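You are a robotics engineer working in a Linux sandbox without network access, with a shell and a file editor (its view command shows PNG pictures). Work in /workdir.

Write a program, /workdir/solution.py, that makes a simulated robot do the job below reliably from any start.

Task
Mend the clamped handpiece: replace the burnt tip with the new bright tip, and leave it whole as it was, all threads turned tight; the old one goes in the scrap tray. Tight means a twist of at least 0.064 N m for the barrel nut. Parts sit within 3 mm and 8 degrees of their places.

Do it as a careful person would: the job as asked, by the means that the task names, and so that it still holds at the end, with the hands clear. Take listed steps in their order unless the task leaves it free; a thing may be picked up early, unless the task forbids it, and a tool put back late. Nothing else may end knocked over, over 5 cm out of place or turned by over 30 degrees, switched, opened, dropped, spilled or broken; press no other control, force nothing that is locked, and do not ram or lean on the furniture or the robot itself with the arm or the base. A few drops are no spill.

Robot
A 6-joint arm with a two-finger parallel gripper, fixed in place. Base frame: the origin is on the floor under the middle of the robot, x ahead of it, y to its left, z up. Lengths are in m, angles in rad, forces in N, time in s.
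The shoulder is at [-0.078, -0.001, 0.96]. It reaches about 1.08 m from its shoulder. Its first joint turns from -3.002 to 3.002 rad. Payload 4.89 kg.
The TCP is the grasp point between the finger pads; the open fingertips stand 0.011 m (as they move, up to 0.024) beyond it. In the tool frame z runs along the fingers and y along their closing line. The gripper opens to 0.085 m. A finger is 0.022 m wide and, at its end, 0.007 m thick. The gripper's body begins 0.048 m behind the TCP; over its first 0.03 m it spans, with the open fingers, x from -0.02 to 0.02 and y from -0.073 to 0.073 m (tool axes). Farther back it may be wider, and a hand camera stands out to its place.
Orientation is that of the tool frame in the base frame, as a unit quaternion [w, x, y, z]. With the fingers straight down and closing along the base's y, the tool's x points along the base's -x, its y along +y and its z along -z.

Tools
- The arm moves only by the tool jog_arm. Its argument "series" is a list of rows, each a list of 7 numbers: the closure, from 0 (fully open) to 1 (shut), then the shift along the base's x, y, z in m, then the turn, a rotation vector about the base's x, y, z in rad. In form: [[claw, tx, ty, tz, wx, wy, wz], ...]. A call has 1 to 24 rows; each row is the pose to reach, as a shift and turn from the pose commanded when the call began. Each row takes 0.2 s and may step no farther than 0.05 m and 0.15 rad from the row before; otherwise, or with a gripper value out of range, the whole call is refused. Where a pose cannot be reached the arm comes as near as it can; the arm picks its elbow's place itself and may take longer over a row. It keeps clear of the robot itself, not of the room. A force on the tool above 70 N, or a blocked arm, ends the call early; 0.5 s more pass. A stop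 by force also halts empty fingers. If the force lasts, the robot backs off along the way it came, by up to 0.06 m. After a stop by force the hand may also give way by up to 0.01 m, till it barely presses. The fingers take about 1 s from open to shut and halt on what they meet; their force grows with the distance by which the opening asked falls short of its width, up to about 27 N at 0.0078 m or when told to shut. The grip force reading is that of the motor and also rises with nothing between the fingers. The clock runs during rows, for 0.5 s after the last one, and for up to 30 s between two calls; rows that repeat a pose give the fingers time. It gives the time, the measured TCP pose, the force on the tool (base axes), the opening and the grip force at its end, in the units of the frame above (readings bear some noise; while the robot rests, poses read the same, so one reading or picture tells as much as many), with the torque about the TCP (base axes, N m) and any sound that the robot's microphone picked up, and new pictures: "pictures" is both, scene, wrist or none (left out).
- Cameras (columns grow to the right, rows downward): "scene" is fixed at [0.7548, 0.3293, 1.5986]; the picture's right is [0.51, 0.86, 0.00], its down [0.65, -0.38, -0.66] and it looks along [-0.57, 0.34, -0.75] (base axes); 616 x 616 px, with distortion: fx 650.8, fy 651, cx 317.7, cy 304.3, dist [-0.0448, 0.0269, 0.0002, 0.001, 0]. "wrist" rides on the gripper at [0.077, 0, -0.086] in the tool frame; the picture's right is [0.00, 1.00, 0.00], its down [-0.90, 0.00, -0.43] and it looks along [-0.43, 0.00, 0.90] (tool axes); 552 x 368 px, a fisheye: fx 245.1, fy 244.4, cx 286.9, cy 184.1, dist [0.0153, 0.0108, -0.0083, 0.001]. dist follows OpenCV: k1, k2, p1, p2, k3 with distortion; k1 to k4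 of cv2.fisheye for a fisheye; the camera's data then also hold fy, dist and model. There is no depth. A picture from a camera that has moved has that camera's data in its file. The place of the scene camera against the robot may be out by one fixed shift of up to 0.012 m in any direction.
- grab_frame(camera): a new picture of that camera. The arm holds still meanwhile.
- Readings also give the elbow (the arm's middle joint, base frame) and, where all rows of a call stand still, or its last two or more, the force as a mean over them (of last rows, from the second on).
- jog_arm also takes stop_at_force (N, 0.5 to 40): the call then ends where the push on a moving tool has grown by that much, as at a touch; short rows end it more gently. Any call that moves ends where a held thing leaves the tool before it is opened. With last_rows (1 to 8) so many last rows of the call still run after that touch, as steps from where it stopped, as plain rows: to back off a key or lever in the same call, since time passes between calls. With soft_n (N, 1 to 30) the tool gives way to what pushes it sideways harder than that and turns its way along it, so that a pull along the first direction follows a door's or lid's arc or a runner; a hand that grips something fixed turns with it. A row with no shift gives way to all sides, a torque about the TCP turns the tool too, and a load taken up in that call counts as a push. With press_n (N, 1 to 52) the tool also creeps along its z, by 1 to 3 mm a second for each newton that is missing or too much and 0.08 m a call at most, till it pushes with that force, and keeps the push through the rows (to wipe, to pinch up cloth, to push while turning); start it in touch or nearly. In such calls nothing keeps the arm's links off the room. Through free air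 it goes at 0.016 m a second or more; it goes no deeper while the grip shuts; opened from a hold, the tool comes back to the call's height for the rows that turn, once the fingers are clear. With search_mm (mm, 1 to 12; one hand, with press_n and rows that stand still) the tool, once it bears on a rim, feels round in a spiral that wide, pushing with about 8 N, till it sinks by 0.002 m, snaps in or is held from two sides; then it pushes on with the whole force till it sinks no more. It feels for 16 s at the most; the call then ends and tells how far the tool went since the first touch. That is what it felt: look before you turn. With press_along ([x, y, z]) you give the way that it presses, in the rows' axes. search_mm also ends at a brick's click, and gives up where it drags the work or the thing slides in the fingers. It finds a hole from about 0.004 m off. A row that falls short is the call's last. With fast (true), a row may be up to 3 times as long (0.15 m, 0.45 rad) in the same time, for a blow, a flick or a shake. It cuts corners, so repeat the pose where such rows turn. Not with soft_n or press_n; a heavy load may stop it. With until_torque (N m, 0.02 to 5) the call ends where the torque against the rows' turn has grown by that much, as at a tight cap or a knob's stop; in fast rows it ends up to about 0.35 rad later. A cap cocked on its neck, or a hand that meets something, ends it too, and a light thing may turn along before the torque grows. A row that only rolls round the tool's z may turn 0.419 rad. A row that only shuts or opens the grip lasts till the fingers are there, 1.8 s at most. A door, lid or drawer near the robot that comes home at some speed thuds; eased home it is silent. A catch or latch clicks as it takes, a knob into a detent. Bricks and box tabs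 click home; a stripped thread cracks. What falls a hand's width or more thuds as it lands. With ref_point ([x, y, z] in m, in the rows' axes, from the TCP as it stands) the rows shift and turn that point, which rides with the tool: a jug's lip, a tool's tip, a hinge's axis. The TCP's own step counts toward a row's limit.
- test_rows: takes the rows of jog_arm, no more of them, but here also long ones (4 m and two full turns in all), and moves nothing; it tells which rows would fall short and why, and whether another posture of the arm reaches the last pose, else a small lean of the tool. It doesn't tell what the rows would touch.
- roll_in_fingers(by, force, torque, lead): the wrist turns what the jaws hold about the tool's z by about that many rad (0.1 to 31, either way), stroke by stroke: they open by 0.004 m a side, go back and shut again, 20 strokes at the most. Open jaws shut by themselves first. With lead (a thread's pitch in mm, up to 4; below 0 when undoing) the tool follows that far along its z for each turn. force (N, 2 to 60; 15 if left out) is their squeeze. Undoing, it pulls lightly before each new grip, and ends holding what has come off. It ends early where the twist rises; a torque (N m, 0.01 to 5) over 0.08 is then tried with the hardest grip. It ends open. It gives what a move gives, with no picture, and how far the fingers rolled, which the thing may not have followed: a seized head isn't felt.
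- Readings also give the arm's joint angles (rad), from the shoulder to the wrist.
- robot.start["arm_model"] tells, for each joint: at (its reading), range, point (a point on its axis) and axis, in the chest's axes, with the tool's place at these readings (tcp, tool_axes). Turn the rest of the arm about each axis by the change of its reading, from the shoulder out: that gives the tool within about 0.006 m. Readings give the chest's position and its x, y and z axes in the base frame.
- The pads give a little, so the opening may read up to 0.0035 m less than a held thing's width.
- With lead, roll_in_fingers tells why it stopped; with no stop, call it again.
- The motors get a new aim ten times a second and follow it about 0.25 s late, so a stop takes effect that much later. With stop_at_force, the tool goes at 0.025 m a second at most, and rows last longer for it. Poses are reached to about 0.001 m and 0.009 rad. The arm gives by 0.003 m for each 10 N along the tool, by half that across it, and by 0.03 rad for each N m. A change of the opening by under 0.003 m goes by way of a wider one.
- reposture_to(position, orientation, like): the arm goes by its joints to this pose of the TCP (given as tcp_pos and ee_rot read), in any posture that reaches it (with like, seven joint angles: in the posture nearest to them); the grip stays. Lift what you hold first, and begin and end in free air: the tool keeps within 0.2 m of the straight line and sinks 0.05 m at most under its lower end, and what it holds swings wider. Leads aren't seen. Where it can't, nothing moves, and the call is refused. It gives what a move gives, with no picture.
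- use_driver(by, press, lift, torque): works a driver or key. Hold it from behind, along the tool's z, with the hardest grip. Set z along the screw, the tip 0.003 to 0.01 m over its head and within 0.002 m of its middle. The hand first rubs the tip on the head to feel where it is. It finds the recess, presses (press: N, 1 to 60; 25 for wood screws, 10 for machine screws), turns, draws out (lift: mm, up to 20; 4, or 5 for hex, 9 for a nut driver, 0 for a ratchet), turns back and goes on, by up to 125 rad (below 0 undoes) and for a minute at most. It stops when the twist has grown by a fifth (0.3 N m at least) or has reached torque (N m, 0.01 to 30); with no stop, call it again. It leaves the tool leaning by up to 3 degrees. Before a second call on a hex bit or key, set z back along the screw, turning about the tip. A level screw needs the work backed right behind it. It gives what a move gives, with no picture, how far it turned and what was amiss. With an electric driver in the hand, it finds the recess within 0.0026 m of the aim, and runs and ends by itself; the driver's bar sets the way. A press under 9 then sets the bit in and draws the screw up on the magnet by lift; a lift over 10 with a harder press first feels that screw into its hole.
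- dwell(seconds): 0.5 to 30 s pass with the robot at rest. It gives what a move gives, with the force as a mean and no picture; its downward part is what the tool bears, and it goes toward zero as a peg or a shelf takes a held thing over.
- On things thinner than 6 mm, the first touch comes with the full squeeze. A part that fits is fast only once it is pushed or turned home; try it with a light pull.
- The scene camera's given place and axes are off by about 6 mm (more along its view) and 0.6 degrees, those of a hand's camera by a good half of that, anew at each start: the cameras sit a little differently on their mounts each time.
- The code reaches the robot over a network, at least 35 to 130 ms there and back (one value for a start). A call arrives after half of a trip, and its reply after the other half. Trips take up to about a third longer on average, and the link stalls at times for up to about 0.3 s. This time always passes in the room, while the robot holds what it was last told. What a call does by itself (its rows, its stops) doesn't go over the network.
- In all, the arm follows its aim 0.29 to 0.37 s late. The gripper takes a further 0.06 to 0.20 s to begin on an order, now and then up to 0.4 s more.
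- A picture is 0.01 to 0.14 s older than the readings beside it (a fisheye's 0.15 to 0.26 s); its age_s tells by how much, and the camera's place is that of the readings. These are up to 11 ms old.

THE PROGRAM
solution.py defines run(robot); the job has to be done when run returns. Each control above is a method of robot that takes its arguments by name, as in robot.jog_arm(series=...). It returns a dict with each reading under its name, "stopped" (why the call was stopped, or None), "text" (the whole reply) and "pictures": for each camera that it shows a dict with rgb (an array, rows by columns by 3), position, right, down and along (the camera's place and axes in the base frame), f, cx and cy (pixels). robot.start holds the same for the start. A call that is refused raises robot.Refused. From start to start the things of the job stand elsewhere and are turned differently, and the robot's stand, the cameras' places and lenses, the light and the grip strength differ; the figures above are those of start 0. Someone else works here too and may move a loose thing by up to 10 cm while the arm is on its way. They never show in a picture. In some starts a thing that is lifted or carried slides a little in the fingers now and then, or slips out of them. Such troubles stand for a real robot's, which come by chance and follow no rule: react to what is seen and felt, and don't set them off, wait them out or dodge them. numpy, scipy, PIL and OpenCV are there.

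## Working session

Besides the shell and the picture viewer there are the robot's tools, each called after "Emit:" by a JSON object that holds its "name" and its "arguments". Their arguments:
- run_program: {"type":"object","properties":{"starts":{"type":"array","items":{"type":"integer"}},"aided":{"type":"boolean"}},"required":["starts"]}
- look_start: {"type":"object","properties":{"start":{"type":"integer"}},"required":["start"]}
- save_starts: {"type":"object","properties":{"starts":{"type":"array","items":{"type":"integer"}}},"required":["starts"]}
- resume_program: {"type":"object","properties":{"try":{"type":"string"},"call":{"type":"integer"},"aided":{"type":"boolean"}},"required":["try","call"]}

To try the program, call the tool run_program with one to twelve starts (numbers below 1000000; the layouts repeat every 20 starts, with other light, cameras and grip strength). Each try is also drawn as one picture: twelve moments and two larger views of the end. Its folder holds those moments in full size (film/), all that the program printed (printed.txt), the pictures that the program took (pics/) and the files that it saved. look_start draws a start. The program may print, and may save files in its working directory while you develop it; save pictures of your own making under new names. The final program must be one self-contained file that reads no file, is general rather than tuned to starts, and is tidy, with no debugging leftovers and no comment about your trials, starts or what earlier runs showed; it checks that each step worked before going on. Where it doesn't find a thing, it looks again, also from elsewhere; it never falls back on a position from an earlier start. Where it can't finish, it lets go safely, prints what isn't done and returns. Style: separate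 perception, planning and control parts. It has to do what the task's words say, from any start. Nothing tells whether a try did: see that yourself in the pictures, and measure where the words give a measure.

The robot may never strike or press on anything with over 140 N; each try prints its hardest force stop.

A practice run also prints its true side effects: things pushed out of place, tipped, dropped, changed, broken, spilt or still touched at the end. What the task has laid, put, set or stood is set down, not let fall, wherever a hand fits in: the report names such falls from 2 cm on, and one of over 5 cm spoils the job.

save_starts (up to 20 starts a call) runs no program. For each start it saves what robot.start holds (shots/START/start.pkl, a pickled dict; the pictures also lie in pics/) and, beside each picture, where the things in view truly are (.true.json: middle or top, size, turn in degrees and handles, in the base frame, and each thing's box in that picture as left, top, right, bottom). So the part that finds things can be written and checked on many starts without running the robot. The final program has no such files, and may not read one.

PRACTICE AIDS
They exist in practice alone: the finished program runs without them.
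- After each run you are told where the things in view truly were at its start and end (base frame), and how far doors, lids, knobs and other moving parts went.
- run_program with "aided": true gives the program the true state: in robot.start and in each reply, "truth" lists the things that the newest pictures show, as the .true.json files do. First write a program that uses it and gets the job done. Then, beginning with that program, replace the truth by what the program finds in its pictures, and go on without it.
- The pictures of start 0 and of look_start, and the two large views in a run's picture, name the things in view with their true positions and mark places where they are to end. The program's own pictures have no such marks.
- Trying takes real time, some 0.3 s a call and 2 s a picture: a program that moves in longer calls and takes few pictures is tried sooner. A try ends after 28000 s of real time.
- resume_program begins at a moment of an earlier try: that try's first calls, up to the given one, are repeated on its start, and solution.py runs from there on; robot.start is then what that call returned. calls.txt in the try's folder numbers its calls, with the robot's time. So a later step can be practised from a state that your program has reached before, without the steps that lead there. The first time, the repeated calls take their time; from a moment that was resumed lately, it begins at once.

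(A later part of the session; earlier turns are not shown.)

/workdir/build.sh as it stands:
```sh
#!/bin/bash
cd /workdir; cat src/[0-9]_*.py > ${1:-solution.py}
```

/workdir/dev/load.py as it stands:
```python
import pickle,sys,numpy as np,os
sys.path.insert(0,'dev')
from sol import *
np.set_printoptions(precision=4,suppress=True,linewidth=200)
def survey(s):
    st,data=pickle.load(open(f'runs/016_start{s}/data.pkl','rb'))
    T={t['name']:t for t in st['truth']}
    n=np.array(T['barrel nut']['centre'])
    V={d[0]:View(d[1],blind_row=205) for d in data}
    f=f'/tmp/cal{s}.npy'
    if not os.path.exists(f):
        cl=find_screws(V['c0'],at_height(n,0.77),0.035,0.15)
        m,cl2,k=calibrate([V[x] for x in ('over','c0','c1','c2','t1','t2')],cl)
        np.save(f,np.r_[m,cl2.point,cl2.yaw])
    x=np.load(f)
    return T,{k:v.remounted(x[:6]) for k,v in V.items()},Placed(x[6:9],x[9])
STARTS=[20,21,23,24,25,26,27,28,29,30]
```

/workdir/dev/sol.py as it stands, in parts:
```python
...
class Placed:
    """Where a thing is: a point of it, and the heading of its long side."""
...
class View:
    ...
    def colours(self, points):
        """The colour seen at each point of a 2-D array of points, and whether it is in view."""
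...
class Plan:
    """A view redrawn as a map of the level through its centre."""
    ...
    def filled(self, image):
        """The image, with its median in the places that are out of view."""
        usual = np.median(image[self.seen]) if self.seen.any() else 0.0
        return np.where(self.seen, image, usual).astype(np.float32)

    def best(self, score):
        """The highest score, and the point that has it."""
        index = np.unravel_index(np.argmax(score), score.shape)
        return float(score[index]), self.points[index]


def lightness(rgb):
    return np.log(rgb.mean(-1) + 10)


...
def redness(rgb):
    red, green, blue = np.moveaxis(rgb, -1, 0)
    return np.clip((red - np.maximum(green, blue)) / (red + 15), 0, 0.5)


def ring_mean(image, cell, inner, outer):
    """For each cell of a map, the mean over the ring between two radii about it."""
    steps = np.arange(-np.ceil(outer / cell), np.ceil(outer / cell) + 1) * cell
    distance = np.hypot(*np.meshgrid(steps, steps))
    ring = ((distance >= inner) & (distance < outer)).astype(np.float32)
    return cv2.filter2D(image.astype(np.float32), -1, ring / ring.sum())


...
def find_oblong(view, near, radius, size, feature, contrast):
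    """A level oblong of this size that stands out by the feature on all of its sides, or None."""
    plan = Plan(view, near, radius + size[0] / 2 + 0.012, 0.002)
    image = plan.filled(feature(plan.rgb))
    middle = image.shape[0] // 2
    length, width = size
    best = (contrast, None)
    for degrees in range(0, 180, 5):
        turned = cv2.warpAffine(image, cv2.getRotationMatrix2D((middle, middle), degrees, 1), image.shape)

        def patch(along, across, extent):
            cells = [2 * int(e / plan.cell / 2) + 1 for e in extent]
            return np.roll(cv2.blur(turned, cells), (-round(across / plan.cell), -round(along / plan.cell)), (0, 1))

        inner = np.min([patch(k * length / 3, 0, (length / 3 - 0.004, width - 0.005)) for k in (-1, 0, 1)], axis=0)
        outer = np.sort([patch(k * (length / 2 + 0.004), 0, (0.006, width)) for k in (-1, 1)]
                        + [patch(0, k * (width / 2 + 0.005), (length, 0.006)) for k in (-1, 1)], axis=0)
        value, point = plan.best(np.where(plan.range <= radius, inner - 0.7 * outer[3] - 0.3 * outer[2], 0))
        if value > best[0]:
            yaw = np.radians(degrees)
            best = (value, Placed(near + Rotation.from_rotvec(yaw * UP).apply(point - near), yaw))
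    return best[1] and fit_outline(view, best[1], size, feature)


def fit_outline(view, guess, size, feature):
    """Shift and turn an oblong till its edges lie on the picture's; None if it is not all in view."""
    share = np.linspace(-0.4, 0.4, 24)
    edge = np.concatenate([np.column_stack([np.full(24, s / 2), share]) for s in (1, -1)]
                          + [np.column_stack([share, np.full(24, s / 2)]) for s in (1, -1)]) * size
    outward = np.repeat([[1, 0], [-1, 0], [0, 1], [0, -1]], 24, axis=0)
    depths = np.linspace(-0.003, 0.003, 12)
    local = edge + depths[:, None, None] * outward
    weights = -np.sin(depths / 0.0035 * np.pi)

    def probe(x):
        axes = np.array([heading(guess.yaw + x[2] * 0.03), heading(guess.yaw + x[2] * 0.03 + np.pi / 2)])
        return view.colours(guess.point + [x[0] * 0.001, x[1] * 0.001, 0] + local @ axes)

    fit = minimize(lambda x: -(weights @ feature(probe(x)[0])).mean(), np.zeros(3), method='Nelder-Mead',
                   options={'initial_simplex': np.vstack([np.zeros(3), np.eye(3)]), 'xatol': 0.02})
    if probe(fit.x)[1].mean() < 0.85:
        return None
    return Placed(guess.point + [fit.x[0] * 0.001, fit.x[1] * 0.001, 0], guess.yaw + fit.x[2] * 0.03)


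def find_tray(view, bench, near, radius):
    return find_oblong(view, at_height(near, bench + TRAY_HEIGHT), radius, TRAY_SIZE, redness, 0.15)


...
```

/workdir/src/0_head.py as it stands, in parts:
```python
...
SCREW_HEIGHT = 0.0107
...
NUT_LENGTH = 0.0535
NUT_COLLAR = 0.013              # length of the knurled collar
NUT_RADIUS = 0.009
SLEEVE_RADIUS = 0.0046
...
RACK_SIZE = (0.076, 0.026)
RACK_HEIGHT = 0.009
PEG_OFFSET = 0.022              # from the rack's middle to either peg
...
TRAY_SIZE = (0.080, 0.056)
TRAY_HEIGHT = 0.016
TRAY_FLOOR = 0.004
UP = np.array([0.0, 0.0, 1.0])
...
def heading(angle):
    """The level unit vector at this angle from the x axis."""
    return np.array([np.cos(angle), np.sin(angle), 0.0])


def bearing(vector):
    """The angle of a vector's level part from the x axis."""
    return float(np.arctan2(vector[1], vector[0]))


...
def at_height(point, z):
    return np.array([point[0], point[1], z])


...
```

View /tmp/m.png

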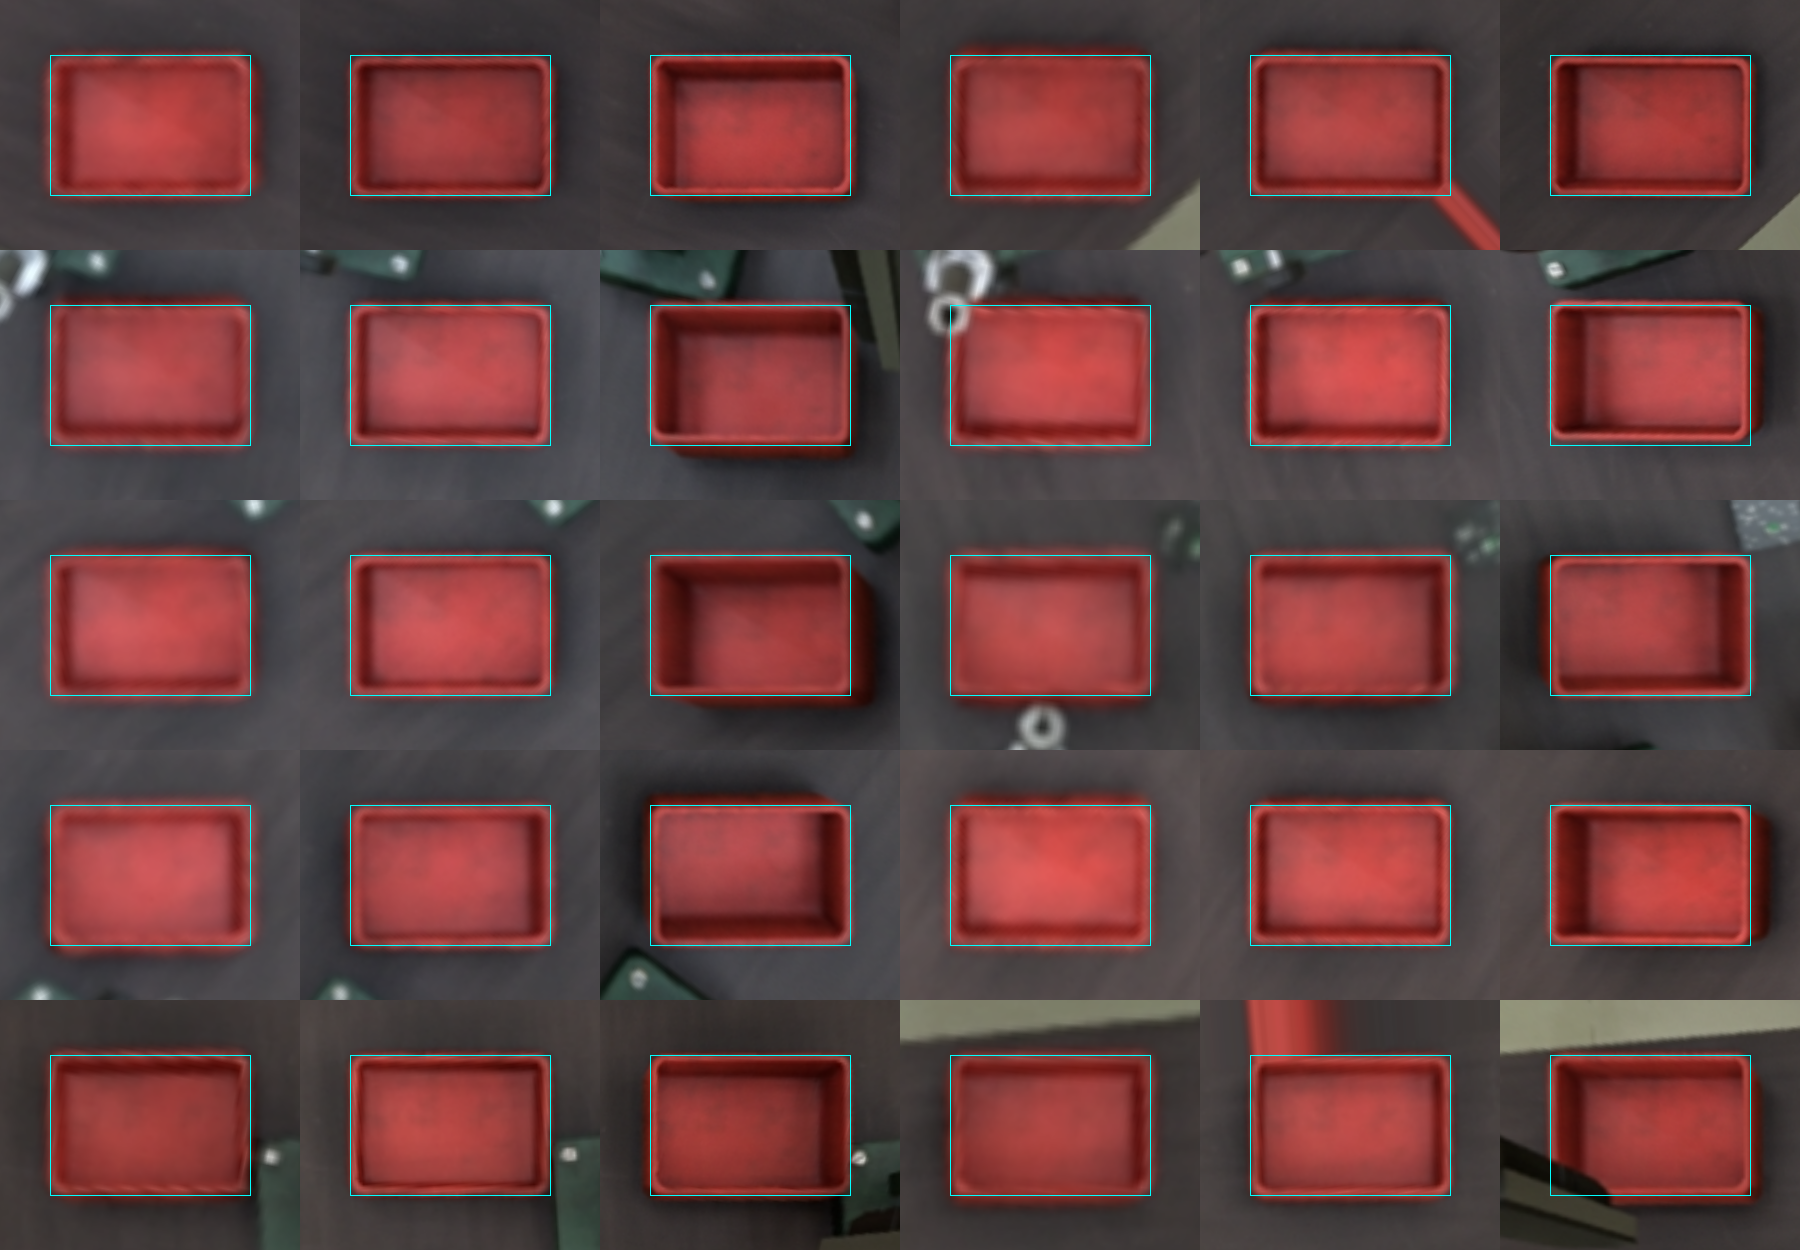

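```bash
cd /workdir; sed -i 's/^TRAY_HEIGHT = 0.016/TRAY_HEIGHT = 0.017/' src/0_head.py; python3 - <<'E'
p='src/1_perception.py'; s=open(p).read()
s=s.replace("return np.clip((red - np.maximum(green, blue)) / (red + 15), 0, 0.5)","return np.clip((red - np.maximum(green, blue)) / 100, 0, 1)")
s=s.replace("TRAY_SIZE, redness, 0.15)","TRAY_SIZE, redness, 0.3)")
old=s[s.index("def fit_outline("):]
new='''def fit_outline(view, guess, size, feature, contrast):
    """Shift and turn an oblong till its edges lie on the picture's; None unless three sides do."""
    share = np.linspace(-0.4, 0.4, 24)
    edge = np.concatenate([np.column_stack([np.full(24, s / 2), share]) for s in (1, -1)]
                          + [np.column_stack([share, np.full(24, s / 2)]) for s in (1, -1)]) * size
    outward = np.repeat([[1, 0], [-1, 0], [0, 1], [0, -1]], 24, axis=0)
    depths = np.linspace(-0.003, 0.003, 12)
    local = edge + depths[:, None, None] * outward
    weights = -np.sin(depths / 0.0035 * np.pi)
    weights /= weights[weights > 0].sum()

    def placed(x):
        return Placed(guess.point + [x[0] * 0.001, x[1] * 0.001, 0], guess.yaw + x[2] * 0.03)

    def steps(x):
        oblong = placed(x)
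        axes = np.array([heading(oblong.yaw), heading(oblong.yaw + np.pi / 2)])
        rgb, seen = view.colours(oblong.point + local @ axes)
        return weights @ feature(rgb), seen.all(0)

    usable = steps(np.zeros(3))[1]
    fit = minimize(lambda x: -(steps(x)[0] * usable).sum(), np.zeros(3), method='Nelder-Mead',
                   options={'initial_simplex': np.vstack([np.zeros(3), np.eye(3)]), 'xatol': 0.02, 'fatol': 1})
    sharp = (steps(fit.x)[0] > contrast / 2) & usable
    return placed(fit.x) if np.sum(sharp.reshape(4, -1).mean(1) > 0.4) >= 3 else None


def find_tray(view, bench, near, radius):
    return find_oblong(view, at_height(near, bench + TRAY_HEIGHT), radius, TRAY_SIZE, redness, 0.3)


def find_rack(view, bench, near, radius):
    return find_oblong(view, at_height(near, bench + RACK_HEIGHT), radius, RACK_SIZE, lightness, 0.4)


def follow_rack(view, rack):
    """The rack measured anew close to where it was, or None if it is no longer there."""
    return fit_outline(view, rack, RACK_SIZE, lightness, 0.4)


def peg_feet(rack):
    return [rack.point + end * PEG_OFFSET * heading(rack.yaw) for end in (1, -1)]


def peg_shade(view, foot):
    """How much of the bright plate the thing on a peg darkens, as a width."""
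    across = heading(bearing(foot - view.position) + np.pi / 2)
    offsets = np.linspace(-0.008, 0.008, 33)
    points = foot + np.linspace(0.002, 0.009, 6)[:, None, None] * UP + offsets[:, None] * across
    profile = view.colours(points)[0].mean((0, 2))
    plate = np.median(profile[np.abs(offsets) > 0.0055])
    return float(np.clip(1 - profile / plate, 0, 1).mean() * np.ptp(offsets))


def tip_on_rack(view, rack):
    """The foot of the tip that stands on one of the rack's pegs, or None."""
    feet = peg_feet(rack)
    shades = [peg_shade(view, foot) for foot in feet]
    return feet[int(np.argmax(shades))] if max(shades) > max(0.0015, 1.5 * min(shades)) else None


def find_standing_nut(view, level, near, radius):
    """The foot of the nut where it stands upright on a level, found by its two bright rings."""
    def ring_contrast(centre, reach, cell, inner, outer):
        plan = Plan(view, centre, reach + 0.015, cell)
        light = plan.filled(lightness(plan.rgb))
        ring = ring_mean(light, cell, inner, outer)
        rest = [ring_mean(light, cell, 0, inner - 0.001), ring_mean(light, cell, outer + 0.0008, outer + 0.0025)]
        return plan, np.where(plan.range <= reach, ring - np.maximum(*rest), 0)

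    def score(centre, reach, cell):
        plan, top = ring_contrast(at_height(centre, level + NUT_LENGTH), reach, cell, 0.0026, SLEEVE_RADIUS)
        _, collar = ring_contrast(at_height(centre, level + NUT_COLLAR), reach, cell, 0.0055, NUT_RADIUS - 0.0005)
        return plan.best(np.minimum(top + collar, 4 * np.minimum(top, collar)))

    value, point = score(near, radius, 0.0008)
    value, point = score(point, 0.002, 0.0002) if value > 0 else (0, None)
    return at_height(point, level) if value > 0.3 else None


class BenchMap:
    """Which cells about a point of the bench top show the bare bench in all views that see them."""
    CELL = 0.002

    def __init__(self, views, centre, radius=0.34):
        plans = [Plan(view, centre, radius, self.CELL) for view in views]
        self.points = plans[0].points
        self.seen = np.any([plan.seen for plan in plans], axis=0)
        self.bare = self.seen & np.all([looks_bare(plan) | ~plan.seen for plan in plans], axis=0)
        self.cluttered = self.seen & ~np.any([looks_bare(plan) & plan.seen for plan in plans], axis=0)
        self.room = ndimage.distance_transform_edt(np.pad(self.bare, 1))[1:-1, 1:-1] * self.CELL


def looks_bare(plan):
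    """Where a map shows the colour that prevails near its centre, which is the bench's."""
    logs = np.log(cv2.GaussianBlur(plan.rgb, (0, 0), 0.7) + 10)
    sample = logs[plan.seen & (plan.range < 0.16)]
    if len(sample) == 0:
        return np.zeros_like(plan.seen)
    offset = logs - np.median(sample, axis=0)
    light = offset.mean(-1)
    return (np.abs(light) < 0.3) & (np.abs(offset - light[..., None]).max(-1) < 0.07)


'''
s=s.replace(old,new)
s=s.replace("fit_outline(view, best[1], size, feature)","fit_outline(view, best[1], size, feature, contrast)")
open(p,'w').write(s)
E
./build.sh dev/sol.py; cat > dev/t_things.py <<'E'
import sys; sys.path.insert(0,'dev')
from load import *
np.set_printoptions(precision=1)
tiles=[]
for s in STARTS:
    T,V,cl=survey(s); bench=cl.point[2]-SCREW_HEIGHT; n=cl.point
    out=[]
    for tag in ('over','c0','c1','r0','r1','r2'):
        v=V[tag]
        r=find_rack(v,bench,n,0.22); tr=find_tray(v,bench,n,0.2)
        tip=r and tip_on_rack(v,r)
        out.append(f"{tag} {None if tip is None else (tip-T['bright tip']['centre'])[:2]*1000} {r and [round(peg_shade(v,x)*1000,1) for x in peg_feet(r)]} {tr and (tr.point-T['scrap']['top'])[:2]*1000}")
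    print(s,' | '.join(out))
    B=BenchMap([V[k] for k in ('c0','c1','c2','t1','t2','over')],at_height(n,bench))
    im=Plan(V['over'],at_height(n,bench),0.34,0.002).rgb.copy()
    im[B.bare,1]+=60; im[B.cluttered,0]+=80
    tiles.append(np.clip(im,0,255).astype(np.uint8))
cv2.imwrite('/tmp/m.png',np.vstack([np.hstack(tiles[i*5:i*5+5]) for i in range(2)])[...,::-1])
E
time python3 dev/t_things.py
```

```text
20 over [0.4 0.8] [2.5, 1.0] [-0.7 -0.6] | c0 [0.5 0.7] [3.2, 1.5] [-0.7 -0.6] | c1 [-0.1  0.4] [2.9, 1.3] [-0.3 -0.6] | r0 [0.1 0.5] [2.9, 1.2] [-0.3 -0.8] | r1 [0.2 0.9] [3.3, 1.3] None | r2 [-0.4  0.7] [3.3, 1.9] [-0.6 -0.3]
21 over [0.2 0.1] [2.7, 0.7] [ 0.  -0.2] | c0 [0.3 0.2] [3.2, 1.5] [ 0.8 -0.6] | c1 [-0.1  0.6] [2.4, 1.5] [-0.1  0.4] | r0 [0.1 0.1] [3.0, 1.2] [ 0.  -0.4] | r1 [-0.1 -0.2] [3.5, 1.4] None | r2 [-0.  0.] [2.9, 1.9] [ 0.1 -0.4]
23 over [ 1.2 -0.3] [1.1, 2.7] [0.1 0.3] | c0 None [1.6, 2.1] [ 0.4 -0.4] | c1 [1.1 0. ] [0.8, 2.4] [0.2 0.5] | r0 [0.9 0. ] [1.7, 3.0] [0.2 0.4] | r1 None None [ 2.3 -2.7] | r2 None None [ 2.3 -2.6]
24 over [ 0.7 -1.1] [1.1, 2.6] [0.7 0.2] | c0 [ 0.8 -1.1] [1.6, 2.6] [ 0.7 -0. ] | c1 [ 0.8 -0.8] [1.0, 2.8] [0.6 0.4] | r0 [-0.  -0.4] [1.5, 2.9] [0.1 0.8] | r1 None None [-0.5  2. ] | r2 None None [-0.2  1.9]
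25 over [0.7 0.8] [2.6, 0.9] [-0.3  0.1] | c0 [0.6 0.9] [2.7, 1.7] [-0.9 -1.3] | c1 [0.3 1.3] [2.7, 1.3] [-0.3 -0.2] | r0 [0.3 0.5] [2.9, 1.3] None | r1 [0.4 0.2] [3.4, 1.2] None | r2 [0.  0.5] [2.8, 1.7] None
26 over [-0.7  0.7] [2.7, 1.0] [-0.8  0.1] | c0 [-0.4  0.8] [3.3, 1.3] [-0.4  0.6] | c1 [-0.8  1. ] [3.0, 0.7] [-0.3  0.1] | r0 [-1.1 -0.1] [3.0, 1.4] [-0.4 -0.7] | r1 None None [-0.1 -0.3] | r2 None None [ 0.3 -0.6]
27 over [-1.1  0.4] [2.4, 1.2] [-0.7 -0.1] | c0 [-1.4  0.4] [2.4, 1.5] [-1.5 -0.6] | c1 [-1.4  0.3] [2.8, 1.4] [-0.4 -0.1] | r0 [-0.7  0. ] [3.0, 1.5] [0.1 0.1] | r1 None None [ 0.7 -0.3] | r2 None None [ 0.6 -0.1]
28 over [-0.2  0.7] [1.1, 2.6] [-1.   0.5] | c0 [0.1 0.8] [1.8, 2.9] [-0.2 -0. ] | c1 [-0.3  1. ] [1.8, 3.3] [-0.6  0.7] | r0 [-0.6  0.2] [1.6, 2.8] [-1.5 -2.1] | r1 [-0.2 -0.2] [2.0, 3.6] None | r2 None None [-0.1  0. ]
29 over [0.7 0.5] [3.2, 1.2] [ 0.5 -0.4] | c0 [0.2 0.5] [3.2, 1.6] [ 0.4 -0.3] | c1 [0.1 0.8] [3.1, 1.7] [ 0.5 -0.1] | r0 [0.3 0.6] [3.0, 1.4] [ 0.4 -0.5] | r1 [-0.2  0.4] [3.4, 1.5] None | r2 [-0.2  0.6] [3.2, 2.0] [ 0.2 -1.3]
30 over [1.1 0.1] [3.4, 1.0] [0.3 0.7] | c0 [1.1 0.4] [3.4, 1.5] [ 0.3 -0.5] | c1 [0.5 0.3] [3.4, 0.9] [0.1 1.2] | r0 [0.7 0.3] [3.5, 1.8] [0.8 0.2] | r1 None None None | r2 None None None
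real	0m51.760s
user	0m50.949s
sys	0m1.016s
```

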